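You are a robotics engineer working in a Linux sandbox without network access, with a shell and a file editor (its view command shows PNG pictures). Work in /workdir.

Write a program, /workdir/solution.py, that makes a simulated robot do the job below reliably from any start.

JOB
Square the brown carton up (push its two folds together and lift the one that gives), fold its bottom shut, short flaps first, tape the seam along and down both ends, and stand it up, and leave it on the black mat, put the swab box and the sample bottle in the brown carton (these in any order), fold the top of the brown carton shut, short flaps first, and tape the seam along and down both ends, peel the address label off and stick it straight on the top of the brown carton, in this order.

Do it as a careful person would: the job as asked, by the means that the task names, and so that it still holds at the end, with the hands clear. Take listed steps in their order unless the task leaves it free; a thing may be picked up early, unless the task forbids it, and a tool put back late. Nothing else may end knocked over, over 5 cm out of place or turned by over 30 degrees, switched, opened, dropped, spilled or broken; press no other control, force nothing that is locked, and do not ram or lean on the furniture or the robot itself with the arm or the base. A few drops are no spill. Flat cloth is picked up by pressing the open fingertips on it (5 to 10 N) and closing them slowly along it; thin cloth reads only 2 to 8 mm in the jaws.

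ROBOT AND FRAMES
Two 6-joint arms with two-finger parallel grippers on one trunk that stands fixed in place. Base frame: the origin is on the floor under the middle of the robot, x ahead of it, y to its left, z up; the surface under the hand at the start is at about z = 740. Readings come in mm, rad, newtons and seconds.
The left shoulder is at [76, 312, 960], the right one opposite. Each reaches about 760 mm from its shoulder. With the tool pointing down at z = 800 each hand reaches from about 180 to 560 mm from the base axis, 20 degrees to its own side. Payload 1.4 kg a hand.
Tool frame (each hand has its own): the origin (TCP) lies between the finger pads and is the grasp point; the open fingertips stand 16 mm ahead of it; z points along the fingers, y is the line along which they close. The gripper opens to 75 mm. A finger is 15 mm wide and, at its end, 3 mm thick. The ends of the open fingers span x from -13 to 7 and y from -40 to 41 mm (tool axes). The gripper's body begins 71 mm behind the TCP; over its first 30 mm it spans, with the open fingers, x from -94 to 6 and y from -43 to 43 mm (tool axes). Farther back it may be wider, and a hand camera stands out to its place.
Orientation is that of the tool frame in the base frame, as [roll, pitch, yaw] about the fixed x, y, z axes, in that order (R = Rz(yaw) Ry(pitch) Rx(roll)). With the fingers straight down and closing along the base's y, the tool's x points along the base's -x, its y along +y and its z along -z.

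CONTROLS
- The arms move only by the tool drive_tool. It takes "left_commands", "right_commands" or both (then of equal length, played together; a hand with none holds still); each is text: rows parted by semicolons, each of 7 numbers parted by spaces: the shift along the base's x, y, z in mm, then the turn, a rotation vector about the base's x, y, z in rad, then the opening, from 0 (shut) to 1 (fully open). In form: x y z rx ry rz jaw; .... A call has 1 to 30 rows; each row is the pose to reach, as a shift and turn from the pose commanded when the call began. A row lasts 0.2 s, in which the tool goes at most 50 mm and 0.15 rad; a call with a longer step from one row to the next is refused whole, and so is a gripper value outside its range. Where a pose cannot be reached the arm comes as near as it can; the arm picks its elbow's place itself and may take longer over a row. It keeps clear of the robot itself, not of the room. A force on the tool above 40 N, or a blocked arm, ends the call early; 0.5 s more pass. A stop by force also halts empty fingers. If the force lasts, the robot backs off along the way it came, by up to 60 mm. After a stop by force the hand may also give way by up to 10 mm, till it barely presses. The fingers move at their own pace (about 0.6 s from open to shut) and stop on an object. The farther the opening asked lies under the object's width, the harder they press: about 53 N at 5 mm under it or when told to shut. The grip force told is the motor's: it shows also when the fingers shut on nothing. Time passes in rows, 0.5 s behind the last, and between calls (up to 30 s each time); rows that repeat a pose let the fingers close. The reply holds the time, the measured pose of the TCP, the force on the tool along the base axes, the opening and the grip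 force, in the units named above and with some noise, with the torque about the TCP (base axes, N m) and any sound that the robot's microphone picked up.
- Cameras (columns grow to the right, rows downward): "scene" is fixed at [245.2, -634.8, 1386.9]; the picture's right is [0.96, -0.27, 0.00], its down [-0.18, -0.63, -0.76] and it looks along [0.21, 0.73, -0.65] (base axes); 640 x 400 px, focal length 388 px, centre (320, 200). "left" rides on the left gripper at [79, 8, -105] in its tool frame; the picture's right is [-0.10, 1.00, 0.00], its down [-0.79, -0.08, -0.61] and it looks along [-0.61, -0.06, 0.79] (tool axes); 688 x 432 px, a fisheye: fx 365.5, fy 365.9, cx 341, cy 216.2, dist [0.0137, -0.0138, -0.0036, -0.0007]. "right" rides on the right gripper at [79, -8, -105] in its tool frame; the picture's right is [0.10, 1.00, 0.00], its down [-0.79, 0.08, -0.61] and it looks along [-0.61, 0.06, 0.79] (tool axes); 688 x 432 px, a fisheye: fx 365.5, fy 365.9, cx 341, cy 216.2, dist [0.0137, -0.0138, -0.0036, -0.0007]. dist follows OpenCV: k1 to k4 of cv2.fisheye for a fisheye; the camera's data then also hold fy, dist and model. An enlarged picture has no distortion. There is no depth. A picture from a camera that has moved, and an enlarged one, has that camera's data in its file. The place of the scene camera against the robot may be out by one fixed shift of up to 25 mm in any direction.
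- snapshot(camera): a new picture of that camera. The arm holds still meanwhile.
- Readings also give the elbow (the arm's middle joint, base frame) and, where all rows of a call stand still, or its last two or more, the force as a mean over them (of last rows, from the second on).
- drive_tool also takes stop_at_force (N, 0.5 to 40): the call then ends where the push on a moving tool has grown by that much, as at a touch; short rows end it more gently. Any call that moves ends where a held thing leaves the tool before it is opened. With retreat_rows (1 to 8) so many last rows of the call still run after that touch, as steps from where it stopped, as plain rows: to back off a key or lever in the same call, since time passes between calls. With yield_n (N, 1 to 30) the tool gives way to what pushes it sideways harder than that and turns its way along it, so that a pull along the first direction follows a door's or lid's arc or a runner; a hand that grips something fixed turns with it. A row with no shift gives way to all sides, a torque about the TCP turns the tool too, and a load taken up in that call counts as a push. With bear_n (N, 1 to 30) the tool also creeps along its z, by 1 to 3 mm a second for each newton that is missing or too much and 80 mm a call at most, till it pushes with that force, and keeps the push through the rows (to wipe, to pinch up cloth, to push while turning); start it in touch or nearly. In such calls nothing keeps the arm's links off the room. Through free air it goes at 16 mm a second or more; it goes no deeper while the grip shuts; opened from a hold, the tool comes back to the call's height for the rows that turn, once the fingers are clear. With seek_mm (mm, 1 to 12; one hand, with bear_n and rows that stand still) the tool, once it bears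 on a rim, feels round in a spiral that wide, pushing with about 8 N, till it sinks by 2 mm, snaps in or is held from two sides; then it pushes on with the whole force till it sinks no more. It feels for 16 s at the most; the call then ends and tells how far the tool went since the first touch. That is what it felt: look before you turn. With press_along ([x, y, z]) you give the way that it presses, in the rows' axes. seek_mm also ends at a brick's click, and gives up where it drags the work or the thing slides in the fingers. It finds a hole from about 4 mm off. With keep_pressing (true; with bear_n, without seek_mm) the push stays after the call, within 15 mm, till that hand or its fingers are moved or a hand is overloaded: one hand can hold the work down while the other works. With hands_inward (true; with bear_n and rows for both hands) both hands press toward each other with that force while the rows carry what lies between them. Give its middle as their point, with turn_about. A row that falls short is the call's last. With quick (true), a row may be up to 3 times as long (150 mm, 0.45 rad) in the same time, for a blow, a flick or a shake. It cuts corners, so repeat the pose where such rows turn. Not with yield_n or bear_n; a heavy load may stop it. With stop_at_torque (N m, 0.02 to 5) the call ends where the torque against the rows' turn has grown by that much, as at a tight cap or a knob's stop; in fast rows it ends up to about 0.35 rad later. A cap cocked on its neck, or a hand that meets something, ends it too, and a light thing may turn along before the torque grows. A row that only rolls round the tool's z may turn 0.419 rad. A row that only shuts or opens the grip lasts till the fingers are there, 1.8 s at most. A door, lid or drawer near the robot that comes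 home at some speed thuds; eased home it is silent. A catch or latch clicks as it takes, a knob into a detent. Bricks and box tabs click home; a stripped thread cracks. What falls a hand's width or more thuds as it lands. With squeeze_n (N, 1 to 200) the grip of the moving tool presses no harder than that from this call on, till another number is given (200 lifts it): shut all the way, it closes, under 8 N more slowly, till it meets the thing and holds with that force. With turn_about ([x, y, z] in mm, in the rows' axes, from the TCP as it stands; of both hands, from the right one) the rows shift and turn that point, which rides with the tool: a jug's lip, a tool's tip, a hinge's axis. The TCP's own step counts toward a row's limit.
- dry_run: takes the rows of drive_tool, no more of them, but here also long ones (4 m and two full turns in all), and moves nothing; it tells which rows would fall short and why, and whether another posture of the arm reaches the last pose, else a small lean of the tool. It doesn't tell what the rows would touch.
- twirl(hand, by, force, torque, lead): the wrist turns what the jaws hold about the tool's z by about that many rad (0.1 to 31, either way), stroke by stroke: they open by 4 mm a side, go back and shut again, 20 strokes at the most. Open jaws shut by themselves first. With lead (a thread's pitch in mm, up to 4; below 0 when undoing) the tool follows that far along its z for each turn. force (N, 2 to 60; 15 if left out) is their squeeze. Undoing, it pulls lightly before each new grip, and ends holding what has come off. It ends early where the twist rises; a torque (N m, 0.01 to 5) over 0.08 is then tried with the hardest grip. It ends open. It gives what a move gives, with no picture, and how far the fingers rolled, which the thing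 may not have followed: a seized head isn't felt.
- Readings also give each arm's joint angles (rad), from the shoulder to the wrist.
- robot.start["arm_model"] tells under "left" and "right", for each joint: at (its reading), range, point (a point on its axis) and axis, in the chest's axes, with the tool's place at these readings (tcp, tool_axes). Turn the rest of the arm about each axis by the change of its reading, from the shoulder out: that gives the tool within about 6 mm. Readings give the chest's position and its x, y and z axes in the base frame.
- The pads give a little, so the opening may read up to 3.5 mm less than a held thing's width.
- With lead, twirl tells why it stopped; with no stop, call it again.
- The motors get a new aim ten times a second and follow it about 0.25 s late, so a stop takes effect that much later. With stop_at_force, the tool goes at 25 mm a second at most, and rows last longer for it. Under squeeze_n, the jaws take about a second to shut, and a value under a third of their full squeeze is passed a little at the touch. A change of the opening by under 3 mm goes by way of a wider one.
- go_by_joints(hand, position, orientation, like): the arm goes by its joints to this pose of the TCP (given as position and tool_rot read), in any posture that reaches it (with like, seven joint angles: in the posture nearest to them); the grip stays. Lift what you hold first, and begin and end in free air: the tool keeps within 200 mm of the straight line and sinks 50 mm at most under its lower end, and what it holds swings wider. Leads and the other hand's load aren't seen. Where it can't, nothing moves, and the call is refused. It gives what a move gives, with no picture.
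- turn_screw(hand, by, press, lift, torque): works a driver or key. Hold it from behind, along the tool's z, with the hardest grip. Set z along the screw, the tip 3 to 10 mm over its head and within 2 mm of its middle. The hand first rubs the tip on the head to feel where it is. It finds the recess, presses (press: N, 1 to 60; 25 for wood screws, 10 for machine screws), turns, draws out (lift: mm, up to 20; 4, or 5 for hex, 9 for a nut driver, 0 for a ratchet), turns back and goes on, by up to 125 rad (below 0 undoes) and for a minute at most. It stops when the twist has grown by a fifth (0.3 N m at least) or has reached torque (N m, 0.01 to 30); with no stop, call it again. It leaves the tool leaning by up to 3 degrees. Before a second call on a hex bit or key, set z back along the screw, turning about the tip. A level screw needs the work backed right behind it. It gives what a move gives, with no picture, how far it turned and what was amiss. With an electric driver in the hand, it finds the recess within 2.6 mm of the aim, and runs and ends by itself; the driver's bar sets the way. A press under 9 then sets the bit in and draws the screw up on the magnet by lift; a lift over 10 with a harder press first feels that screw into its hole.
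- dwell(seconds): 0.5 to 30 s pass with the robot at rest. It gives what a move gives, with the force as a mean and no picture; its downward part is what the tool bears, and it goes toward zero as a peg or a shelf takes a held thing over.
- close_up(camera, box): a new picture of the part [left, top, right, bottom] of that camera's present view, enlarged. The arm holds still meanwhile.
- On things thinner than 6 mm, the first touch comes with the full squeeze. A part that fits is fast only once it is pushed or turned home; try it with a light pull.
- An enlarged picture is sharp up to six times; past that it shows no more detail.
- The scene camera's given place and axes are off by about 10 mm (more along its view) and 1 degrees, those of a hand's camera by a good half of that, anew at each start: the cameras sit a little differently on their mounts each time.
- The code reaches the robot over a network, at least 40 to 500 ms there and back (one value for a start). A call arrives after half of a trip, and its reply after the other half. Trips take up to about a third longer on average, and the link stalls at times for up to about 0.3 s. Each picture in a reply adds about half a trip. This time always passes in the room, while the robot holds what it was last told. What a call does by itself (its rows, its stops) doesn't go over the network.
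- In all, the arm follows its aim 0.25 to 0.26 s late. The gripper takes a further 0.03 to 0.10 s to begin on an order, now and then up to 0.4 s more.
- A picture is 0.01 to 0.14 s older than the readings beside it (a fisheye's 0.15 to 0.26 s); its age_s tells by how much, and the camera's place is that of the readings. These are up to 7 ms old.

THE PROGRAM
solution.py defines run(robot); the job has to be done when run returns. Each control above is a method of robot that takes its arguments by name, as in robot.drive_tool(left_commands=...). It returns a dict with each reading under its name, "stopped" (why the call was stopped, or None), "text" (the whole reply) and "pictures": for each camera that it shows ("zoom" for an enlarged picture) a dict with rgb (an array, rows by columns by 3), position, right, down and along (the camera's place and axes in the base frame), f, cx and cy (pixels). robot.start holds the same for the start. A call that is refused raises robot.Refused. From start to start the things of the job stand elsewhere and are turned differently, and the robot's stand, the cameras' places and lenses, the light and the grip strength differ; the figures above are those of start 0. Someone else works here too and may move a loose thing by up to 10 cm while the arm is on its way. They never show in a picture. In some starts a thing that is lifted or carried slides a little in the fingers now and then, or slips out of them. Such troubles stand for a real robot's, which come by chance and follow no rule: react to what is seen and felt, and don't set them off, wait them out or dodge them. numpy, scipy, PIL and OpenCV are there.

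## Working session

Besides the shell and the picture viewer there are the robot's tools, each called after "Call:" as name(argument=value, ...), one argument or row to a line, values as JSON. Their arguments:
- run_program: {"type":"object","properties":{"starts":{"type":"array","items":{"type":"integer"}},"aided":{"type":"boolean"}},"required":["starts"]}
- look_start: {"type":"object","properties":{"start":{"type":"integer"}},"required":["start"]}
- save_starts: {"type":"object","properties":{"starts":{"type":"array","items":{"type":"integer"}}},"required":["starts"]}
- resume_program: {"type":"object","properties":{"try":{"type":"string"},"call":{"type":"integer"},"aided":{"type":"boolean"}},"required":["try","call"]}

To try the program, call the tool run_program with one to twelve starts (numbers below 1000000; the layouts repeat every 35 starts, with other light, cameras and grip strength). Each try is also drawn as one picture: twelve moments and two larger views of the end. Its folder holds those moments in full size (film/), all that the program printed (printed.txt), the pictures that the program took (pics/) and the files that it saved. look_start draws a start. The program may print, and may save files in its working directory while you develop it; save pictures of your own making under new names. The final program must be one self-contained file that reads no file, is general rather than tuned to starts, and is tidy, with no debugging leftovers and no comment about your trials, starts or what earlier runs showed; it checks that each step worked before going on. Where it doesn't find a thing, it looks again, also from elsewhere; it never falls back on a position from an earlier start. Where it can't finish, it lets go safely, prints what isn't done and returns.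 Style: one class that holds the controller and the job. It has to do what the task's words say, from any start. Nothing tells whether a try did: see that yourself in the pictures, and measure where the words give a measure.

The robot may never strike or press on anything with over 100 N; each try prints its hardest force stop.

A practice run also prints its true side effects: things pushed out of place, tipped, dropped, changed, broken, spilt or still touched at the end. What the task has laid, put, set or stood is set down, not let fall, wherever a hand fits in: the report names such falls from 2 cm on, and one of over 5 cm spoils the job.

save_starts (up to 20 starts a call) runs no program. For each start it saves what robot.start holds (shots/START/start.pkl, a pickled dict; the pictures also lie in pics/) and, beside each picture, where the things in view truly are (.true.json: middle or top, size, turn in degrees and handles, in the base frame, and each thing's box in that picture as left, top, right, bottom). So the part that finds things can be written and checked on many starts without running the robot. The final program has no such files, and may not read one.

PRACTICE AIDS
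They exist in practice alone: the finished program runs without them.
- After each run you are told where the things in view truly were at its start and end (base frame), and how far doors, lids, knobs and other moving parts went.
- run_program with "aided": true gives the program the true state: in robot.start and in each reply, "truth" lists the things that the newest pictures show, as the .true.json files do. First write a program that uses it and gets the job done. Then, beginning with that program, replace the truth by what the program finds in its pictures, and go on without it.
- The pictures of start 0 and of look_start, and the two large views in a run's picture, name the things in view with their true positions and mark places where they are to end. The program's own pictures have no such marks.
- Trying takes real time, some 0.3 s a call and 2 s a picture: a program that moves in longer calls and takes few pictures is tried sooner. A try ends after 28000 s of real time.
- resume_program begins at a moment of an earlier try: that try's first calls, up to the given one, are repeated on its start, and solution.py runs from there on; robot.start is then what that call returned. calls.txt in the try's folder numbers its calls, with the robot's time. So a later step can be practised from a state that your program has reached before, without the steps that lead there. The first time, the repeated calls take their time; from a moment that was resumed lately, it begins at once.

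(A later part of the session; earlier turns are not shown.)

```bash
cd /workdir; cat src/a_base.py src/b_things.py
```

```text
"""Squares, tapes, fills and labels a carton with two arms, guided by the hand cameras.

Lengths are in mm, angles in degrees and forces in N.  The arms' readings are off by some
degrees, so every picture also serves to calibrate them against the edges of the mat.  A place
is (x, y, yaw) on the table.  The carton is worked on with its seam along the base's y.
"""
from types import SimpleNamespace

import cv2
import numpy as np
from scipy.sparse.csgraph import dijkstra
from scipy.spatial.distance import cdist
from scipy.spatial.transform import Rotation

# ----------------------------------------------------------------------------- geometry

X, Y, Z = np.eye(3)
ZERO = np.zeros(3)
DOWN = np.diag([-1.0, 1.0, -1.0])


def vec(*parts):
    return np.stack(np.broadcast_arrays(*parts), -1).astype(float)


def norm(v):
    return np.linalg.norm(v, axis=-1)


def unit(v):
    return v / (norm(v)[..., None] + 1e-12)


def sin(angle):
    return np.sin(np.radians(angle))


def cos(angle):
    return np.cos(np.radians(angle))


def atan(y, x):
    return np.degrees(np.arctan2(y, x))


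def wrap(angle, period=360):
    return (angle + period / 2) % period - period / 2


def about(axis, angle):
    R = np.zeros(np.shape(angle) + (3, 3))
    i, j = (axis + 1) % 3, (axis + 2) % 3
    R[..., axis, axis] = 1
    R[..., i, i] = R[..., j, j] = cos(angle)
    R[..., j, i], R[..., i, j] = sin(angle), -sin(angle)
    return R


def rx(angle):
    return about(0, angle)


def ry(angle):
    return about(1, angle)


def rz(angle):
    return about(2, angle)


def spin(vector):
    return Rotation.from_rotvec(np.radians(vector)).as_matrix()


def spin_of(R):
    return np.degrees(Rotation.from_matrix(R).as_rotvec())


def back(R):
    return np.swapaxes(R, -1, -2)


def grid(*axes):
    return np.stack(np.meshgrid(*axes, indexing="ij"), -1).reshape(-1, len(axes)).astype(float)


def at(place, point):
    """Where a point of a thing lies when the thing is at that place."""
    place = np.asarray(place, float)
    return place * (1, 1, 0) + (rz(place[..., 2]) @ np.asarray(point, float)[..., None])[..., 0]


def block(length, width, low, high, x=0.0, y=0.0):
    """Corners of a box: the lower ring, then the upper ring."""
    ring = [(x + a * length / 2, y + b * width / 2) for a, b in ((-1, -1), (1, -1), (1, 1), (-1, 1))]
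    return np.array([(*corner, z) for z in (low, high) for corner in ring])


def drum(radius, low, high, x=0.0, y=0.0):
    ring = np.arange(0, 360, 30)
    return np.vstack([vec(x + 1.02 * radius * cos(ring), y + 1.02 * radius * sin(ring), z) for z in (low, high)])


def solid(place, corners):
    """The box round these corners, as an obstacle: centre, half sizes, axes."""
    low, high = corners.reshape(-1, 3).min(0), corners.reshape(-1, 3).max(0)
    return at(place, (low + high) / 2), (high - low) / 2, rz(place[2])


def box_gap(centres, radii, solids):
    """The least gap between a set of balls (last axis) and the solids."""
    gap = np.full(centres.shape[:-2], np.inf)
    for middle, half, axes in solids:
        out = np.abs((centres - middle) @ axes) - half
        distance = norm(np.maximum(out, 0)) + np.minimum(out.max(-1), 0)
        gap = np.minimum(gap, (distance - radii).min(-1))
    return gap


def climb(score, centre, spread, rng, first=1200, rounds=11):
    """Maximises a score of many guesses at once, by a narrowing random search."""
    spread = np.asarray(spread, float)
    guesses = np.vstack([centre, centre + spread * rng.uniform(-1, 1, (first, len(spread)))])
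    for step in 0.2 * 0.62 ** np.arange(rounds):
        best = guesses[np.argsort(-score(guesses))[:10]]
        moved = np.repeat(best, 10, axis=0) + step * spread * rng.normal(size=(100, len(spread)))
        guesses = np.vstack([best, moved])
    scores = score(guesses)
    return guesses[scores.argmax()], scores.max()


def slopes(function, x):
    value = function(x)
    return value, np.stack([(function(x + step) - value) / 0.01 for step in 0.01 * np.eye(len(x))], 1)


# ----------------------------------------------------------------------------- the arms

SIDES = {"left": 1, "right": -1}
OTHER = {"left": "right", "right": "left"}
LOWEST = np.array([-140.0, -88, 2, -88, -88, -118])
HIGHEST = np.array([140.0, 118, 175, 88, 88, 118])
STIFFNESS = np.array([300, 350, 350, 14, 13, 8]) * 1000 * np.pi / 180  # N mm a degree
SWEEP = np.array([7, 7, 6, 4, 3, 2])  # about how far a degree of each joint moves the hand
UPPER_ARM, FOREARM, FOREARM_BEND, WRIST = 264.0, 252.2, 13.76, 74.0
FLANGE = vec(44, 0, 166.5)  # from the wrist's centre to the TCP
TIP = vec(1.5, 0, 16)  # the middle of the shut fingertips
CORNER = vec(7, 0, 16)  # their corner at the camera's side
APEXES = vec(6, (-39, 39), 14.5)  # the open fingertips' outermost corners, as the camera sees them
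NO_FIX = np.zeros(18)  # a fix holds joint offsets, the foot's shift and turn, the camera's shift and turn
FIX_SPREAD = np.repeat([2.5, 3, 0.8, 6, 0.8], [6, 3, 3, 3, 3])
CAMERA_BALL, UPPER_ARM_BALLS = -18, slice(-7, -2)  # among the balls that fill an arm
PLAY = np.repeat([1.0, 0.25], 3)  # what a fix cannot tell of a camera's pose


def forward(side, fix, q):
    """The tool's pose (p, R), the joints' origins and their axes."""
    a, b, c, d, e, f = np.moveaxis(q + fix[:6], -1, 0)
    swing = spin(fix[9:12]) @ rz(a)
    wrist = swing @ ry(b + c + d - 180)
    R = wrist @ rx(e) @ DOWN @ rz(f)
    foot = vec(60, 300 * side, 960) + fix[6:9] + 0 * swing[..., 0]
    shoulder = foot + 20 * swing[..., 0]
    elbow = shoulder + UPPER_ARM * (swing @ ry(b))[..., 2]
    knuckle = elbow + FOREARM * (swing @ ry(b + c - FOREARM_BEND))[..., 2]
    centre = knuckle - WRIST * wrist[..., 2]
    axes = [swing[..., 2]] + [swing[..., 1]] * 3 + [wrist[..., 0], R[..., 2]]
    origins = [foot, shoulder, elbow, knuckle, centre, centre]
    return SimpleNamespace(p=centre + R @ FLANGE, R=R, origins=np.stack(origins, -2), axes=np.stack(axes, -2))


def inverse(side, fix, p, R):
    """The joint readings for a tool pose, and how many degrees they keep from their limits."""
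    foot = spin(fix[9:12])
    centre = (p - R @ FLANGE - vec(60, 300 * side, 960) - fix[6:9]) @ foot
    a = atan(centre[..., 1], centre[..., 0])
    local = back(foot @ rz(a)) @ R
    e = np.degrees(np.arcsin(np.clip(local[..., 1, 2], -1, 1)))
    pitch = wrap(atan(-local[..., 0, 2], -local[..., 2, 2]) + 60) - 60
    roll = back(ry(pitch) @ rx(e) @ DOWN) @ local
    out = np.hypot(centre[..., 0], centre[..., 1]) - 20 + WRIST * sin(pitch)
    up = centre[..., 2] + WRIST * cos(pitch)
    fold = (out ** 2 + up ** 2 - UPPER_ARM ** 2 - FOREARM ** 2) / (2 * UPPER_ARM * FOREARM)
    bend = np.degrees(np.arccos(np.clip(fold, -1, 1)))
    b = atan(out, up) - atan(FOREARM * sin(bend), UPPER_ARM + FOREARM * cos(bend))
    c = bend + FOREARM_BEND
    q = vec(a, b, c, pitch + 180 - b - c, e, atan(roll[..., 1, 0], roll[..., 0, 0])) - fix[:6]
    slack = np.minimum(q - LOWEST, HIGHEST - q).min(-1)
    return q, np.minimum(slack, 150 * (0.985 - fold))


def hand_balls(jaw):
    """Balls (x, y, z, radius) that fill the gripper and its camera, in the tool's frame."""
    fingers = ((13, -2, 5, 2.5), (0, -13, 4, 4), (-18, -27, 3, 5.5), (-36, -40, 0, 8), (-52, -70, -2, 11))
    balls = [(x, side * (37.5 * jaw + radius), z, radius)
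             for side in (1, -1) for z, low, high, radius in fingers
             for x in np.linspace(low, high, 2 + (high - low > 25))]
    balls += [(x, y, -76, 17) for x in (-79, -54, -29, -4) for y in (-27, 0, 27)]
    balls += [(-40, 0, z, 30) for z in (-110, -145)] + [(-78, 0, -100, 16)]
    balls += [(x, 0, -125, 9) for x in (10, 35, 60)] + [(93, 0, -122, 18)]
    return np.array(balls, float)


def arm_balls(pose, held):
    """Centres and radii of balls that fill an arm in these poses, from the hand to the foot."""
    foot, shoulder, elbow, knuckle, centre = np.moveaxis(pose.origins[..., :5, :], -2, 0)
    links = ((centre, centre - 20 * pose.axes[..., 5, :], 34, 2), (knuckle, centre + 50 * pose.axes[..., 4, :], 34, 2),
             (elbow, knuckle, 40, 6), (shoulder, elbow, 42, 5), (foot - 50 * Z, shoulder, 50, 2))
    centres = [pose.p[..., None, :] + held[:, :3] @ back(pose.R)]
    centres += [np.linspace(start, end, count, axis=-2) for start, end, _, count in links]
    radii = [held[:, 3]] + [np.full(count, radius) for _, _, radius, count in links]
    return np.concatenate(centres, -2), np.concatenate(radii)


def aim(p, R, jaw=None, force=ZERO, point=TIP):
    """A pose to go to: a point of the tool at p, where it presses with that force."""
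    return SimpleNamespace(p=np.asarray(p, float), R=R, jaw=jaw, force=np.asarray(force, float), point=point)


def on(place, p, R, jaw=None, force=ZERO, point=TIP):
    """An aim given in the frame of a thing at that place."""
    return aim(at(place, p), rz(place[..., 2]) @ R, jaw, at(place * Z, force), point)


def shifted(target, by, jaw=None):
    return aim(target.p + by, target.R, target.jaw if jaw is None else jaw, ZERO, target.point)


def pressing(target, force):
    return aim(target.p, target.R, target.jaw, force, target.point)


def over(target, side, height, jaw=None):
    """The aim drawn back along the fingers; far from the shoulder, the hand also leans back toward it."""
    out = (target.p - vec(60, 300 * side, 0)) * (1, 1, 0)
    R = spin(np.cross(unit(out), Z) * height * np.clip((norm(out)[..., None] - 330) / 1000, 0, 0.2)) @ target.R
    return aim(target.p - height * R[..., 2], R, target.jaw if jaw is None else jaw, ZERO, target.point)


def both(way):
    """The aims of both hands, from a function of the side."""
    return {hand: way(side) for hand, side in SIDES.items()}


def leaning(side, pitch, lean):
    """Fingers down, the hand pitched toward the robot and leaning to its own side."""
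    return ry(-pitch) @ rx(-side * lean) @ DOWN


# ----------------------------------------------------------------------------- pictures

FOCAL, WIDTH, HEIGHT = 340.0, 1000, 620  # the pinhole camera that the fisheyes are redrawn as
MIDDLE = vec(WIDTH / 2, HEIGHT / 2)


def project(eye, points):
    local = (points - eye[0]) @ eye[1]
    return MIDDLE + FOCAL * local[..., :2] / np.maximum(local[..., 2:], 10)


def rays(pixels):
    return unit(np.concatenate([(pixels - MIDDLE) / FOCAL, np.ones_like(pixels[..., :1])], -1))


def nudged(eye, change):
    return eye[0] + change[:3], spin(change[3:]) @ eye[1]


def sample(image, pixels):
    pixels = pixels.astype(np.float32)
    return cv2.remap(image, pixels[..., 0], pixels[..., 1], cv2.INTER_LINEAR, borderMode=cv2.BORDER_REPLICATE)


def ramp(value, middle, width):
    return np.clip((value - middle) / width, -1, 1)


def evidence(view, kind):
    """For each pixel, from -1 to 1, whether it shows that colour; 0 where it cannot tell."""
    red, yellow, light = view.tones.astype(np.float32)
    brown = np.minimum(ramp(red + yellow, 0.24, 0.1), ramp(red, 0.05, 0.06))
    gaudy = ramp(red + yellow, 0.8, 0.15)
    found = {
        "brown": lambda: np.minimum(brown, (1 - gaudy) / 2),
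        "gaudy": lambda: np.maximum(np.minimum(gaudy, ramp(red, 0.2, 0.1)), np.minimum(brown, 0)),
        "green": lambda: np.minimum(ramp(-red, 0.3, 0.12), ramp(yellow, -0.12, 0.1)),
        "blue": lambda: np.minimum(ramp(-yellow, 0.42, 0.12), ramp(light, -1.5, 0.2)),
        "shaded blue": lambda: ramp(-yellow, 0.36, 0.12),
        "dark": lambda: np.minimum(ramp(-light, 0.42, 0.2), ramp(-light - 8 * (red + yellow), 1.25, 0.45))
        * (1 - brown) / 2,
        "white": lambda: np.minimum(ramp(light, -0.55, 0.25), ramp(-yellow, 0.012, 0.045)),
    }[kind]()
    return found * ~view.hidden


def cover(view, kind, outlines):
    """The evidence for a colour summed over silhouettes, each that of some prisms, given their corners' pixels."""
    if kind not in view.sums:
        view.sums[kind] = cv2.integral(evidence(view, kind), sdepth=cv2.CV_32F)
    outlines = outlines.astype(np.float32) + 0.5
    count = outlines.shape[2] // 2
    ring, following = np.arange(count), (np.arange(count) + 1) % count
    starts = outlines[:, None, :, np.r_[ring, ring + count, ring]]
    spans = outlines[:, None, :, np.r_[following, following + count, ring + count]] - starts
    rows = outlines[..., 1]
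    cuts = np.linspace(rows.min((1, 2)), rows.max((1, 2)), 33, axis=1, dtype=np.float32)[..., None]
    upper, lower = cuts[:, :-1], cuts[:, 1:]
    along = ((upper + lower)[..., None] / 2 - starts[..., 1]) / (spans[..., 1] + 1e-4)
    columns, crossed = starts[..., 0] + along * spans[..., 0], np.abs(along - 0.5) <= 0.5
    left = np.sort(np.where(crossed, columns, WIDTH).min(3).clip(-1, WIDTH), 2)
    right = np.sort(np.where(crossed.any(3), np.where(crossed, columns, -1).max(3), WIDTH).clip(-1, WIDTH), 2)
    left[..., 1:] = np.maximum(left[..., 1:], right[..., :-1])
    corners = ((right, lower, 1), (left, lower, -1), (right, upper, -1), (left, upper, 1))
    return sum(sign * sample(view.sums[kind], vec(x, y.clip(-1, HEIGHT)).reshape(len(x), -1, 2))
               for x, y, sign in corners).sum(1)


def match(views, shape, places):
    """How well a shape, a list of (colour, corners, weight), fits the pictures at each place."""
    return sum(weight * cover(view, kind, project(view.eye, at(places[:, None, None], corners)))
               for view in views for kind, corners, weight in shape)


def fill(views, shape, place):
    """The mean share of a shape's parts that shows their colours, and the share of the first that is in sight."""
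    counts = np.zeros((len(shape), 4))
    for view in views:
        taken = view.hidden
        for count, (kind, corners, _) in zip(counts, shape):
            pixels = project(view.eye, at(place, corners.reshape(-1, 3)))
            hull = cv2.convexHull(pixels.clip(-3000, 3000).astype(np.int32))
            within = cv2.fillConvexPoly(np.zeros((HEIGHT, WIDTH), np.uint8), hull, 1) > 0
            values = evidence(view, kind)[within & ~taken]
            count += (values > 0).sum(), (values < 0).sum() + (values == 0).sum() / 5, len(values), cv2.contourArea(hull)
            taken = taken | within
    right, wrong, seen, whole = counts.T
    return (right / (right + wrong + 1)).mean(), seen[0] / (whole[0] + 1)


def rim(length, width, z):
    """Points along the edges of a rectangle, and the edges' outward normals."""
    corners = block(length, width, z, z)[:4]
    spans = np.roll(corners, -1, 0) - corners
    steps = np.linspace(0.03, 0.97, 36)[:, None, None]
    return (corners + steps * spans).reshape(-1, 3), np.tile(unit(np.cross(spans, Z)), (36, 1))


def find_edges(view, eye, points, normals, kind, reach):
    """Seeks a colour's edge near these points; gives which were found, and their planes through the camera."""
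    pixels = project(eye, points)
    along = unit(project(eye, points + np.cross(Z, normals)) - pixels)
    across = along[:, ::-1] * (1, -1)
    across *= np.sign(((project(eye, points + normals) - pixels) * across).sum(1))[:, None]
    offsets = np.arange(-reach - 5, reach + 6)
    line = (pixels[:, None] + offsets[:, None] * across[:, None]).clip(-1, WIDTH)
    colour = sample(evidence(view, kind), line)
    windows = np.lib.stride_tricks.sliding_window_view(colour, 11, axis=1)
    step = np.minimum(windows[..., :3].mean(2), -windows[..., -3:].mean(2))
    sharp = windows[..., :5].mean(2) - windows[..., 6:].mean(2)
    best = np.argmax((step + sharp) * (1 - 0.3 * np.abs(offsets[5:-5]) / reach), 1)
    found = step[np.arange(len(best)), best] > 0.45
    pixels = pixels + across * (best - reach)[:, None]
    line = (pixels[:, None] + np.arange(-4, 4.1, 0.5)[:, None] * across[:, None]).clip(-1, WIDTH)
    profile = sample(view.rgb, line).astype(float)
    outside = profile[:, -3:].mean(1, keepdims=True)
    contrast = profile[:, :3].mean(1, keepdims=True) - outside
    inside = ((profile - outside) * contrast).sum(2) / ((contrast ** 2).sum(2) + 1e-6)
    pixels = pixels + across * (inside.clip(0, 1).sum(1) / 2 - 4.25)[:, None]
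    return found, unit(np.cross(rays(pixels), rays(pixels + along)))


def misfit(eye, points, planes):
    """By about how many pixels the points miss their planes."""
    local = ((points - eye[0])[..., None, :] @ eye[1])[..., 0, :]
    return FOCAL * (unit(local) * planes).sum(-1)


# ----------------------------------------------------------------------------- the things

TABLE, MAT_TOP = 740.0, 742.0
MAT_SIZE, FLAT_SIZE = (290, 390), (241, 342)
RIMS = {"mat": (*rim(*MAT_SIZE, MAT_TOP), "dark", 1.2), "flat": (*rim(*FLAT_SIZE, 751), "brown", 3.5)}
PLATFORM = solid(ZERO, block(336, 880, 800, 868))
FURNITURE = {  # round the mat
    "rack": block(600, 600, 0, 2000, 355, 680),
    "leaflet": block(300, 500, TABLE, 1010, 370, 0),
    "wall": block(300, 3000, 0, 2000, 520, 0),
    "towel": block(190, 400, TABLE, 798, -25, -615),
    "clutter": block(300, 300, TABLE, 800, 220, -650),
}
END, SIDE, BOARD, FLAP = 103.5, 73.5, 3.5, 70.0  # the carton's half length, half width, board and flaps
BOTTOM, TOP = 916.0, 848.0  # the height of its shut flaps when it stands upside down, and upright
TALL, SHUT = (block(2 * SIDE, 2 * END, MAT_TOP, top) for top in (BOTTOM, TOP))
LYING = block(174, 2 * END, MAT_TOP, 889)
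LABEL_SIZE, FEEDER_EDGE = (114, 76), -33


def flapped(top, angles):
    """The standing carton's body and its upper flaps (near, far, left, right), bent in by these angles."""
    parts = [block(2 * SIDE, 2 * END, MAT_TOP, top - 1)]
    for angle, out, far, half in zip(angles, (-X, X, Y, -Y), (71.5, 71.5, 101.5, 101.5), (END, END, 70, 70)):
        plate = block(BOARD, 2 * half, 0, FLAP) @ back(rz(atan(out[1], out[0])) @ ry(-angle))
        parts.append(plate + far * out + (top - 2) * Z)
    return np.array(parts)


SHAPES = {
    "flat": [("brown", block(*FLAT_SIZE, 745, 751), 1)],
    "box": [("green", block(105, 45, TABLE, 780), 1)],
    "bottle": [("blue", drum(19, 798, 814), 1)],
    "gun": [("gaudy", block(120, 22, 755, 783, -93, -17), 1), ("gaudy", drum(55, 745, 795, 37, 7.5), 1)],
    "label": [("white", block(*LABEL_SIZE, 815, 815), 1), ("dark", block(118, 120, TABLE, 814, 26), 1),
              ("dark", block(*LABEL_SIZE, 815, 815), -2)],
}
BUTT_END = [("gaudy", block(24, 20, 783, 783, x, -17), weight) for x, weight in ((-141, 10), (-165, -10))]
HAUNTS = {  # the hand that handles a thing, and the middle and spread of its places round the mat
    "gun": ("right", (50, -320, 0), (170, 130, 180)),
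    "box": ("left", (0, 240, 0), (230, 160, 90)),
    "bottle": ("left", (20, 210, 0), (250, 190, 0)),
    "label": ("left", (130, 270, 0), (130, 110, 50)),
}
BULK = {
    "label": [block(118, 120, TABLE, 816, 26), block(*LABEL_SIZE, 811, 816)],
    "box": [SHAPES["box"][0][1]],
    "bottle": [drum(23, TABLE, 814)],
    "gun": [block(130, 24, TABLE, 785, -88, -17), block(112, 112, TABLE, 798, 37, 7.5),
            block(65, 48, TABLE, 798, 122, -40)],
}
BALLS = {  # balls that fill the things that are carried
    "gun": np.array([(x, -17, 769, 17) for x in range(-140, -30, 20)] + [(105, -30, 769, 22)]
                    + [(37 + 30 * cos(a), 7.5 + 30 * sin(a), 769, 30) for a in range(0, 360, 45)]
                    + [(141, -50, z, 12.5) for z in (754, 769, 784)] + [(125, -30, z, 7) for z in (749, 769, 789)]),
    "box": grid((-32, 0, 32), [0], [760], [29]),
    "bottle": grid([0], [0], (764, 792), [28]),
}
GRIPS = {  # the fingers' least opening before the grip, their squeeze, and the widths that they may then read
    "gun": (0.7, 200, (15, 27)), "box": (0.8, 25, (36, 54)), "bottle": (0.75, 25, (32, 41)),
}
SQUARING_HANDS = (0, 0, 30, 28), (-40, 0, 16, 16), (40, 25, 35, 30)  # liked, least and most
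HANDLES = {"box": (12, 775), "bottle": (0, 816)}  # the box is held off centre, to lie clear of the right flap
BY_THE_BUTT = vec(-75, -17, 766), DOWN  # the two grips on the gun's handle
BY_THE_NECK = vec(-52, -17, 766), rz(180) @ DOWN
GUN_WEIGHT, GUN_BALANCE = 4.3, vec(10, -5, 769)
ROLLER, ROLLER_RADIUS = (vec(141, -50, 769) - BY_THE_NECK[0]) @ BY_THE_NECK[1], 12.5  # in the tool's frame


def lying_tube(angle):
    """Corners of the carton opened by that angle, about the middle of the long wall that it lies on."""
    lean, rise = 140 * cos(angle), 140 * sin(angle) + 2 * BOARD
    ring = ((-END, 0 * rise), (END, 0 * rise), (END - lean, rise), (-END - lean, rise))
    return np.stack([vec(x, y, MAT_TOP + z) for x in (-120.5, 120.5) for y, z in ring], -2)


def standing_tube(angle):
    """Corners of the same when it stands on its top flaps, about its middle."""
    return np.stack([vec(x * sin(angle), y - x * cos(angle), z)
                     for x, y, z in block(2 * SIDE, 2 * END, MAT_TOP, 983)], -2)


def pinch(place, side, point, pitch, off=0, force=0):
    """A shut hand on an end wall of the carton, which it touches with one corner only, so that the carton can pivot."""
    R = leaning(side, pitch, 38) @ rz(-20 * side)
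    return on(place, point + side * (END + off) * Y, R, 0, -side * force * Y, CORNER)
```

```bash
cd /workdir; cat src/c_core.py
```

```text
class Packer:
    """The controller of both arms, and the job."""

    def __init__(self, robot):
        self.robot = robot
        self.rng = np.random.default_rng(0)
        self.arms = {hand: SimpleNamespace(side=side, fix=NO_FIX, jaw=1.0, weight=0.0, balance=ZERO,
                                           held=None, cargo=np.zeros((0, 4)), colours=[], visited=[], apexes=None)
                     for hand, side in SIDES.items()}
        self.places = {}  # where each thing was last seen
        self.homes = {}  # where it was first picked up
        self.solids = {}  # what the arms keep clear of
        self.sightings = []  # edges of known outlines in pictures, for the calibration
        self.sighted_flat = None  # where the flat carton lay in them
        self.views = []  # the latest pictures of the carton
        self.stage = None  # where the gun lies between its uses
        self.taped = None  # the height of the seam that has got its tape last
        self.read(robot.start)
        for hand, arm in self.arms.items():
            self.rest(hand)
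            picture = robot.start["pictures"][hand]
            p, R = arm.sent
            axes = Rotation.from_matrix(np.c_[picture["right"], picture["down"], picture["along"]]).as_matrix()
            arm.mount = (picture["position"] - p) @ R, R.T @ axes
            lens = [[picture["f"], 0, picture["cx"]], [0, picture["fy"], picture["cy"]], [0, 0, 1]]
            pinhole = [[FOCAL, 0, MIDDLE[0]], [0, FOCAL, MIDDLE[1]], [0, 0, 1]]
            arm.lens = cv2.fisheye.initUndistortRectifyMap(
                np.array(lens), np.array(picture["dist"], float), np.eye(3), np.array(pinhole), (WIDTH, HEIGHT),
                cv2.CV_32FC1)

    # ------------------------------------------------------------------------- moving

    def call(self, control, **arguments):
        reply = getattr(self.robot, control)(**arguments)
        if "left_tool_rot" in reply:
            self.read(reply)
        return reply

    def read(self, reply):
        self.reply = {key: value for key, value in reply.items() if key != "pictures"}
        for hand, arm in self.arms.items():
            R = Rotation.from_euler("xyz", reply[hand + "_tool_rot"]).as_matrix()
            arm.q = inverse(arm.side, NO_FIX, np.array(reply[hand + "_position"]), R)[0]
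            arm.width = reply[hand + "_width"]

    def rest(self, hand):
        """Takes the arm's measured pose as the commanded one."""
        arm = self.arms[hand]
        pose = forward(arm.side, NO_FIX, arm.q)
        arm.sent, arm.ordered, arm.goal, arm.force, arm.bias = (pose.p, pose.R), arm.q, arm.q, ZERO, np.zeros(6)

    def pose(self, hand, q=None):
        arm = self.arms[hand]
        return forward(arm.side, arm.fix, arm.q if q is None else q)

    def where(self, hand, point=TIP):
        pose = self.pose(hand)
        return pose.p + pose.R @ point

    def joints(self, hand, target):
        arm = self.arms[hand]
        return inverse(arm.side, arm.fix, target.p - target.R @ target.point, target.R)

    def order(self, hand, q, force=ZERO, point=TIP):
        """What the soft joints must be told so as to stand at q, bear their load and press with that force."""
        arm, pose = self.arms[hand], self.pose(hand, q)
        torque = 0
        for push, spot in ((force, point), (arm.weight * Z, arm.balance)):
            lever = (pose.p + pose.R @ spot)[..., None, :] - pose.origins
            torque = torque + (np.cross(pose.axes, lever) * push[..., None, :]).sum(-1)
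        return np.clip(q + torque / STIFFNESS + arm.bias, LOWEST + 0.7, HIGHEST - 0.7)

    def drive(self, orders, jaws, hold=0, **options):
        """Plays lists of joint orders and openings, with rows between where a step would be too long."""
        marks = {hand: np.c_[np.vstack([self.arms[hand].ordered, q]), np.r_[self.arms[hand].jaw, jaws[hand]]]
                 for hand, q in orders.items()}
        counts = 1
        for hand, mark in marks.items():
            pose = forward(SIDES[hand], NO_FIX, np.linspace(mark[:-1, :6], mark[1:, :6], 9))
            turns = norm(spin_of((pose.R[1:] @ back(pose.R[:-1])).reshape(-1, 3, 3))).reshape(8, -1)
            steps = np.maximum(norm(np.diff(pose.p, axis=0)) / 44, turns / 7.8).max(0) * 8
            counts = np.maximum(counts, np.ceil(steps).astype(int))
        times = np.concatenate([k + np.arange(1, n + 1) / n for k, n in enumerate(counts)] + [[len(counts)] * hold])
        heard = ""
        while len(times):
            rows = {hand: vec(*(np.interp(times[:30], np.arange(len(mark)), column) for column in mark.T))
                    for hand, mark in marks.items()}
            poses = {hand: forward(SIDES[hand], NO_FIX, row[:, :6]) for hand, row in rows.items()}
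            turns = {hand: np.radians(spin_of(pose.R @ self.arms[hand].sent[1].T)) for hand, pose in poses.items()}
            count = min(np.argmax(np.r_[norm(turn) > 2.4, True]) for turn in turns.values())
            for hand, pose in poses.items():
                arm = self.arms[hand]
                table = np.c_[pose.p - arm.sent[0], turns[hand], rows[hand][:, 6]][:count]
                options[hand + "_commands"] = ";".join(" ".join("%.5f" % x for x in row) for row in table)
            reply = self.call("drive_tool", **options)
            for hand, pose in poses.items():
                arm = self.arms[hand]
                arm.sent = pose.p[count - 1], pose.R[count - 1]
                arm.ordered, arm.jaw = rows[hand][count - 1, :6], rows[hand][count - 1, 6]
            if reply["stopped"] or "out of reach" in reply["text"]:
                for hand in marks:
                    self.rest(hand)
                raise RuntimeError("a move was cut short: %s" % (reply["stopped"] or "out of reach"))
            heard += "".join(line for line in reply["text"].splitlines() if line.startswith("heard"))
            times = times[count:]
        return heard

    def move(self, speed=30, hold=0, **ways):
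        """Moves the hands in straight lines through their aims, at so many mm a row."""
        ways = {hand: way if isinstance(way, list) else [way] for hand, way in ways.items()}
        orders, jaws = {hand: [] for hand in ways}, {hand: [self.arms[hand].jaw] for hand in ways}
        state = {hand: (self.arms[hand].goal, self.arms[hand].force) for hand in ways}
        for leg in range(max(map(len, ways.values()))):
            spans, count = {}, 1
            for hand, way in ways.items():
                target, pose = way[min(leg, len(way) - 1)], self.pose(hand, state[hand][0])
                shift, turn = target.p - pose.p - pose.R @ target.point, spin_of(target.R @ pose.R.T)
                spans[hand] = target, shift, turn
                count = max(count, norm(shift) / speed, norm(turn) / 6, norm(target.force - state[hand][1]) / 6)
            to_go = np.linspace(1, 0, int(np.ceil(count)) + 1)[1:, None]
            for hand, (target, shift, turn) in spans.items():
                q, slack = self.joints(hand, aim(target.p - to_go * shift, spin(-to_go * turn) @ target.R,
                                                 point=target.point))
                if slack.min() < -1:
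                    raise RuntimeError("the %s hand cannot reach %s" % (hand, target.p.round()))
                force = target.force + to_go * (state[hand][1] - target.force)
                orders[hand] += list(self.order(hand, q, force, target.point))
                jaw = jaws[hand][-1] if target.jaw is None else target.jaw
                jaws[hand] += list(jaw + to_go[:, 0] * (jaws[hand][-1] - jaw))
                state[hand] = q[-1], target.force
        for hand in ways:
            self.arms[hand].goal, self.arms[hand].force = state[hand]
        return self.drive(orders, {hand: jaw[1:] for hand, jaw in jaws.items()}, hold)

    def lag(self, hand, point=TIP):
        """From where the point of the tool is to where it should be."""
        goal = self.pose(hand, self.arms[hand].goal)
        return goal.p + goal.R @ point - self.where(hand, point)

    def trim(self, hand, point=TIP, touching=None, gain=0.8):
        """Makes the next orders allow for the lag, except along the direction of a touch."""
        arm = self.arms[hand]
        if touching is None:
            arm.bias = arm.bias + gain * (arm.goal - arm.q)
        else:
            lag, goal = self.lag(hand, point), self.pose(hand, arm.goal)
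            lag = lag - touching * (lag @ touching)
            arm.bias = arm.bias + gain * (inverse(arm.side, arm.fix, goal.p + lag, goal.R)[0] - arm.goal)

    def reach(self, speed=20, within=1.5, **targets):
        """Moves through free air and corrects until the hands are there."""
        for _ in range(4):
            self.move(speed, 1, **targets)
            if all(norm(self.lag(hand, target.point)) < within for hand, target in targets.items()):
                return
            for hand in targets:
                self.trim(hand)

    def grip(self, hand, jaw, squeeze=200):
        """Only opens or shuts the fingers; gives the opening in mm."""
        def drive():
            self.drive({hand: [self.arms[hand].ordered]}, {hand: [jaw]}, 5 if jaw == 0 else 2, squeeze_n=squeeze)

        if not self.attempt(drive):
            drive()
        return self.arms[hand].width

    # ------------------------------------------------------------------------- planning

    def balls(self, hand, q=None, jaw=None):
        arm = self.arms[hand]
        return arm_balls(self.pose(hand, q), np.vstack([arm.cargo, hand_balls(arm.jaw if jaw is None else jaw)]))

    def obstacles(self, ignore=()):
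        return [box for name, boxes in self.solids.items() if name not in ignore for box in boxes]

    def room(self, hand, q, jaw=None, ignore=()):
        """The gap between the arm in these postures and the table, the things, itself and the other arm."""
        centres, radii = self.balls(hand, q, jaw)
        if "fingers" in ignore:
            count = len(self.arms[hand].cargo)
            centres, radii = centres[..., count:, :], radii[count:]
        gap = box_gap(centres[..., :-2, :], radii[:-2], [PLATFORM, *self.obstacles(ignore)])
        bulky = radii > (9 if "fingers" in ignore else 0)
        gap = np.minimum(gap, (centres[..., 2] - radii)[..., bulky].min(-1) - MAT_TOP)
        gap = np.minimum(gap, norm(centres[..., UPPER_ARM_BALLS, :] - centres[..., CAMERA_BALL, None, :]).min(-1) - 58)
        if "arm" not in ignore:
            others, sizes = self.balls(OTHER[hand])
            apart = (cdist(centres.reshape(-1, 3), others) - sizes).min(1).reshape(centres.shape[:-1]) - radii
            gap = np.minimum(gap, apart.min(-1) - 12)
        return gap

    def route(self, hand, goal, jaw, hints, wide):
        """Postures that lead to the goal, so wide of everything, by a lazy search of a random road map."""
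        arm = self.arms[hand]
        ends = np.array([arm.goal, goal])
        pose = self.pose(hand, ends)
        clear = [inverse(arm.side, arm.fix, pose.p + way * far, pose.R)
                 for way in (Z, -pose.R[..., 2], unit(Z - pose.R[..., 2])) for far in (30, 70, 120, 180)]
        between = np.linspace(*ends, 110) + self.rng.normal(size=(110, 6)) * (25, 0, 0, 0, 20, 15)
        between[:, 1:4] = self.rng.uniform((-50, 35, -25), (45, 125, 84), (110, 3))
        near = np.linspace(*ends, 70) + self.rng.normal(size=(70, 6)) * 13 - (0, 10, 5, 0, 0, 0)
        nodes = np.vstack([q[slack > 3] for q, slack in clear] + [between, near, *hints])
        nodes = nodes.clip(LOWEST + (4, 4, 4, 4, 12, 4), HIGHEST - (4, 4, 4, 4, 12, 4))
        nodes = np.vstack([ends, nodes[self.room(hand, nodes, jaw) > wide / 2]])
        start_gaps = self.room(hand, ends, jaw)
        cost = cdist(nodes * SWEEP, nodes * SWEEP) + 60
        checked = set()
        for _ in range(500):
            distance, before = dijkstra(cost, indices=1, return_predecessors=True)
            if distance[0] > 1e5:
                break
            path = [0]
            while path[-1] != 1:
                path.append(before[path[-1]])
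            for i, j in zip(path, path[1:]):
                if (i, j) not in checked:
                    q = np.linspace(nodes[i], nodes[j], int(cost[i, j] / 22))
                    needed = np.minimum(wide, (start_gaps - 2 + wide / 150 * cdist(q * SWEEP, ends * SWEEP)).min(1))
                    if (self.room(hand, q, jaw) < needed).any():
                        cost[i, j] = cost[j, i] = np.inf
                        break
                    checked.add((i, j))
            else:
                return nodes[path[1:]]
        return None

    def travel(self, hand, goal, jaw=None, hints=(), hold=0):
        """Takes one arm round all obstacles to a posture or an aim."""
        arm = self.arms[hand]
        if isinstance(goal, SimpleNamespace):
            jaw, (goal, slack) = goal.jaw, self.joints(hand, goal)
            if slack < 0:
                raise RuntimeError("the %s hand cannot reach its next pose" % hand)
        jaw = arm.jaw if jaw is None else jaw
        if arm.held and jaw > 0:
            raise RuntimeError("the %s hand is not free" % hand)
        for wide in (22, 22, 14, 8, 3):
            path = self.route(hand, goal, max(jaw, arm.width / 75), hints, wide)
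            if path is not None:
                break
        else:
            raise RuntimeError("the %s hand finds no free way" % hand)
        marks = np.vstack([arm.goal, path])
        path = np.vstack([np.linspace(a, b, 2 + int(np.abs(b - a).max() / 25))[1:] for a, b in zip(marks, path)])
        arm.goal, arm.force, arm.bias = goal, ZERO, np.zeros(6)
        self.drive({hand: self.order(hand, path)}, {hand: [jaw] * len(path)}, hold)
        return marks

    def park(self, hand):
        """Draws the arm back to its own side, above the robot's platform."""
        posture = vec(10 * SIDES[hand], -22, 118, 74, 0, 0)
        if (self.arms[hand].goal != posture).any():
            self.travel(hand, posture)

    def bring(self, **targets):
        """Takes both hands to their aims, one after the other."""
        for hand, other in (("left", "right"), ("right", "left")):
            if self.room(hand, self.joints(hand, targets[hand])[0], ignore=[*self.solids, "fingers"]) > 15:
                self.travel(hand, targets[hand])
                self.travel(other, targets[other])
                return
        self.park("right")
        self.travel("left", targets["left"])
        self.travel("right", targets["right"])

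    def leeway(self, ways, ignore=(), other_arm=False, work=()):
        """For each variant of the hands' aims: the least of the room round the arms and thrice the joints' slack.

        The work is solids that only the fingers may come near.
        """
        worst = np.inf
        for hand, way in ways.items():
            for target in way:
                q, slack = self.joints(hand, target)
                room = self.room(hand, q, target.jaw, ["fingers", *ignore] + ["arm"] * (not other_arm))
                worst = np.minimum(worst, np.minimum(3 * slack - 10 * (slack < 0), room))
                if work:
                    centres, radii = self.balls(hand, q, target.jaw)
                    worst = np.minimum(worst, box_gap(centres[..., radii > 8, :], radii[radii > 8], work))
        return worst

    def apart(self, aims):
        """The gap between the two arms at these aims."""
        (left, left_radii), (right, right_radii) = (self.balls(hand, self.joints(hand, aims[hand])[0], 0)
                                                    for hand in SIDES)
        squares = (left ** 2).sum(-1)[..., None] + (right ** 2).sum(-1)[..., None, :] - 2 * left @ back(right)
        return (np.sqrt(np.abs(squares)) - left_radii[:, None] - right_radii).min((-1, -2))

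    def choose(self, leeway, liked, low, high, enough=25):
        """Of a plan's settings within bounds, those with enough leeway that lie nearest to the liked ones."""
        liked, low, high = (np.array(values, float) for values in (liked, low, high))

        def score(settings):
            inside = settings.clip(low, high)
            cost = (((settings - liked) / (high - low + 1e-6)) ** 2).sum(1)
            return np.minimum(leeway(*inside.T), enough) - 12 * cost

        best = climb(score, (low + high) / 2, (high - low) / 2, self.rng, 500, 7)[0].clip(low, high)
        return best, float(leeway(*best[:, None])[0])

    # ------------------------------------------------------------------------- seeing

    def eye(self, hand, q, fix=None):
        """The pose of a hand's camera."""
        arm = self.arms[hand]
        fix = arm.fix if fix is None else fix
        pose, (p, R) = forward(arm.side, fix, q), nudged(arm.mount, fix[12:])
        return pose.p + pose.R @ p, pose.R @ R

    def develop(self, hand, picture):
        """Redraws a picture without distortion, in colours taken against the table's, with the arms masked."""
        arm = self.arms[hand]
        rgb = cv2.remap(np.asarray(picture["rgb"], np.float32), *arm.lens, cv2.INTER_LINEAR, borderValue=(-999,) * 3)
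        outside = rgb[..., 0] < 0
        rgb = np.maximum(rgb, 0)
        tone = np.log(cv2.GaussianBlur(rgb, (0, 0), 0.9) + 2)
        tones = np.stack([tone[..., 0] - tone[..., 1], tone[..., 1] - tone[..., 2], tone.mean(2)])
        own = np.zeros((HEIGHT, WIDTH), np.uint8)
        parts = [[(x, side * (arm.width / 2 + out), z) for z, ends, thick in sections for x in ends for out in (0, thick)]
                 for side in (1, -1)
                 for sections in (((17, (-6, 8), 3), (-10, (-25, 8), 7)), ((-10, (-25, 8), 7), (-58, (-60, 4), 27)))]
        for part in parts + [grid((-94, 6), (-50, 50), (-61, -63))]:
            pixels = project(nudged(arm.mount, arm.fix[12:]), np.array(part, float))
            cv2.fillConvexPoly(own, cv2.convexHull(pixels.astype(np.int32)), 1)
        grey = np.median(tones[:, (own > 0) & ~outside][:, ::7], 1)
        few = tones[:, ~outside][:, ::23]
        pale = (np.abs(few[0] + few[1] - grey[0] - grey[1] - 0.08) < 0.13) & (few[2] > np.percentile(few[2], 72))
        if pale.mean() > 0.03:
            arm.colours.append(np.median(few[:, pale], 1))
        tones -= np.median(arm.colours or [grey + (0.02, 0.08, 1.2)], 0)[:, None, None]
        hidden = cv2.dilate(own | outside, np.ones((9, 9) if arm.apexes is not None else (27, 27), np.uint8))
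        eye = self.eye(hand, arm.q)
        centres, radii = self.balls(OTHER[hand])
        for pixel, centre, radius in zip(project(eye, centres), (centres - eye[0]) @ eye[1], radii):
            if centre[2] > 0.35 * norm(centre):
                size = FOCAL * (radius + 10) * norm(centre) / centre[2] ** 2
                cv2.circle(hidden, (int(pixel[0]), int(pixel[1])), int(size), 1, -1)
        return SimpleNamespace(hand=hand, q=arm.q, eye=eye, rgb=rgb.round().astype(np.uint8),
                               tones=tones.astype(np.float16), hidden=hidden > 0, sums={})

    def register(self, view, names, reaches=(10, 5, 3), spread=(4, 1)):
        """Fits a picture's camera pose to the edges of the mat or the flat carton, and notes them."""
        change, spread = np.zeros(6), np.repeat(spread, 3)
        for reach in reaches:
            parts = []
            for name in names:
                points, normals, kind, noise = RIMS[name]
                place = self.places[name]
                found, planes = find_edges(view, nudged(view.eye, change), at(place, points),
                                           normals @ rz(place[2]).T, kind, reach)
                count = found.sum()
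                parts.append((points[found], at(place, points[found]), planes[found], np.full(count, noise),
                              np.full(count, name == "flat")))
            points, spots, planes, noise, on_flat = (np.concatenate(column) for column in zip(*parts))
            if len(points) < 20:
                return False
            for _ in range(4):
                miss, slope = slopes(lambda x: misfit(nudged(view.eye, x), spots, planes) / noise, change)
                weighted = slope.T / (1 + (miss / (0.22 * reach)) ** 2)
                change = change - np.linalg.solve(weighted @ slope + np.diag(spread ** -2.0),
                                                  weighted @ miss + change / spread ** 2)
        good = np.flatnonzero(np.abs(miss) < 0.9)
        if len(good) < max(20, 0.6 * len(miss)):
            return False
        view.eye = nudged(view.eye, change)
        keep = self.rng.permutation(good)[:48]
        play = slope[keep] * PLAY
        whiten = np.linalg.inv(np.linalg.cholesky(np.eye(len(keep)) + play @ play.T)) / noise[keep]
        self.sightings.append(SimpleNamespace(hand=view.hand, q=view.q, points=points[keep], planes=planes[keep],
                                              on_flat=on_flat[keep], whiten=whiten))
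        return True

    def calibrate(self, flat_place):
        """Fits both arms' fixes and the mat's place to all sightings; gives the place of the sighted flat carton."""
        hands = list(self.arms)
        groups = [[s for s in self.sightings if s.hand == hand] for hand in hands]
        sizes = [len(s.points) for group in groups for s in group]

        def misses(x):
            parts, tips = [], []
            for hand, group, fix in zip(hands, groups, x[:36].reshape(2, 18)):
                if group:
                    eyes = zip(*self.eye(hand, np.array([s.q for s in group]), fix))
                    on_mat, on_flat = (rz(x[k + 2]).T for k in (36, 39))
                    for s, (p, R) in zip(group, eyes):
                        spots = np.where(s.on_flat[:, None], s.points @ on_flat + (x[39], x[40], 0),
                                         s.points @ on_mat + (x[36], x[37], 0))
                        parts.append(s.whiten @ (FOCAL * (unit((spots - p) @ R) * s.planes).sum(1)))
                arm = self.arms[hand]
                if arm.apexes is not None:
                    tips.append((project(nudged(arm.mount, fix[12:]), APEXES) - arm.apexes).ravel())
            return np.concatenate(parts + tips + [x[:36] / np.tile(FIX_SPREAD, 2), [x[38] / 2]])

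        x = np.r_[self.arms["left"].fix, self.arms["right"].fix, self.places["mat"], flat_place]
        for _ in range(4):
            miss, slope = slopes(misses, x)
            errors = np.array([(part ** 2).sum() for part in np.split(miss, np.cumsum(sizes))[:-1]])
            weights = np.ones(len(miss))
            weights[:sum(sizes)] = np.repeat(1 / (1 + errors / max(30, 3 * np.median(errors))), sizes)
            weighted = slope.T * weights
            step = np.linalg.solve(weighted @ slope + 1e-6 * np.eye(len(x)), weighted @ miss)
            x = x - step
            if np.abs(step).max() < 0.3:
                break
        self.arms["left"].fix, self.arms["right"].fix, self.places["mat"] = x[:18], x[18:36], x[36:39]
        return x[39:]

    def snap(self, hand):
        return self.develop(hand, self.call("snapshot", camera=hand)["pictures"][hand])

    def vantage(self, hand, target, distance, steep, inward, novelty):
        """A posture from which the camera has a free sight of the target, not far off and not used before."""
        arm, count = self.arms[hand], 4000
        facing = rz(-arm.side * self.rng.uniform(*inward, count)) @ ry(self.rng.uniform(*steep, count) - 90) @ DOWN
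        eyes = target - facing[..., 2] * self.rng.uniform(*distance, (count, 1))
        R = facing @ rz(self.rng.uniform(-180, 180, count)) @ ry(22)
        q, slack = inverse(arm.side, arm.fix, eyes - R @ arm.mount[0], R)
        usable = (slack > 6) & (np.abs(q[:, 4]) < 65)
        q, eyes = q[usable], eyes[usable]
        cost = norm((q - arm.q) * SWEEP)
        if arm.visited:
            cost -= novelty * cdist(q, arm.visited).min(1).clip(0, 60)
        others, sizes = self.balls(OTHER[hand])
        screens = [box for box in self.obstacles() if box_gap(target[None], 25, [box]) > 0]
        for batch in np.array_split(np.argsort(cost), 1 + len(cost) // 50):
            sight = np.linspace(eyes[batch], np.broadcast_to(target, (len(batch), 3)), 12, axis=1)[:, :-1]
            past_arm = (cdist(sight.reshape(-1, 3), others) - sizes).min(1).reshape(-1, 11) - np.linspace(20, 90, 11)
            free = (self.room(hand, q[batch], 1) > 30) & (past_arm.min(1) > 0)
            free &= box_gap(sight, 15, screens) > 0
            if free.any():
                arm.visited.append(q[batch[free.argmax()]])
                return arm.visited[-1]
        return None

    def peer(self, hand, target, distance=(290, 400), steep=(50, 88), inward=(-180, 180), novelty=6):
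        """Goes where the target can be seen and takes a picture; inward is the heading toward the other arm's side."""
        for ease in (0, 0, 0.3, 1, 2):
            goal = self.vantage(hand, target, distance + vec(0, 80 * ease), (steep + ease * vec(-10, 12)).clip(30, 88),
                                inward + ease * vec(-40, 40), novelty)
            if goal is not None:
                self.travel(hand, goal, 1, hold=1)
                return self.snap(hand)
            self.park(OTHER[hand])
        raise RuntimeError("the %s camera finds no free view" % hand)

    def look(self, hand, target, **options):
        """A picture of the target whose camera pose is fitted to the mat, which also refines the calibration."""
        view = self.peer(hand, target, **options)
        if self.register(view, ["mat"]):
            self.sighted_flat = self.calibrate(self.sighted_flat)
        return view

    def fit(self, views, shape, near, spread, first=1200, doubt=0):
        """The place near another where a shape fits the pictures best, and its score, less so much doubt a mm."""
        best = climb(lambda places: match(views, shape, places) / (1 + doubt * norm((places - near)[:, :2])),
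                     np.asarray(near, float), spread, self.rng, first)
        for view in views:
            view.sums.clear()
        return best

    def note(self, name, place, corners=None):
        """Remembers where a thing is, also as an obstacle."""
        self.places[name] = place
        self.solids[name] = [solid(place, part) for part in (BULK[name] if corners is None else [corners])]

    def find_apexes(self, hand, views):
        """Finds the open fingertips in the pictures: they are what stays dark in all."""
        arm = self.arms[hand]
        light = np.max([np.tensordot(vec(2, 2, 1), view.tones, 1) for view in views], 0)
        apexes = []
        for column, row in project(arm.mount, APEXES).astype(int):
            patch = cv2.resize(light[row - 30:row + 50, column - 40:column + 40], None, fx=4, fy=4)
            dark = np.percentile(patch[240:], 15)
            parts = cv2.connectedComponents((patch < dark + 0.55).astype(np.uint8))[1]
            rows, columns = np.nonzero(parts == np.bincount(parts[-1], minlength=2)[1:].argmax() + 1)
            if not len(rows) or rows.min() < 8 or (rows < rows.min() + 40).sum() > 2000:
                return
            apexes.append((column - 40.4 + columns[rows < rows.min() + 6].mean() / 4, row - 30.4 + rows.min() / 4))
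        if (np.abs(np.diff(apexes - project(arm.mount, APEXES), axis=0)) < (20, 7)).all():
            arm.apexes = np.array(apexes)
```

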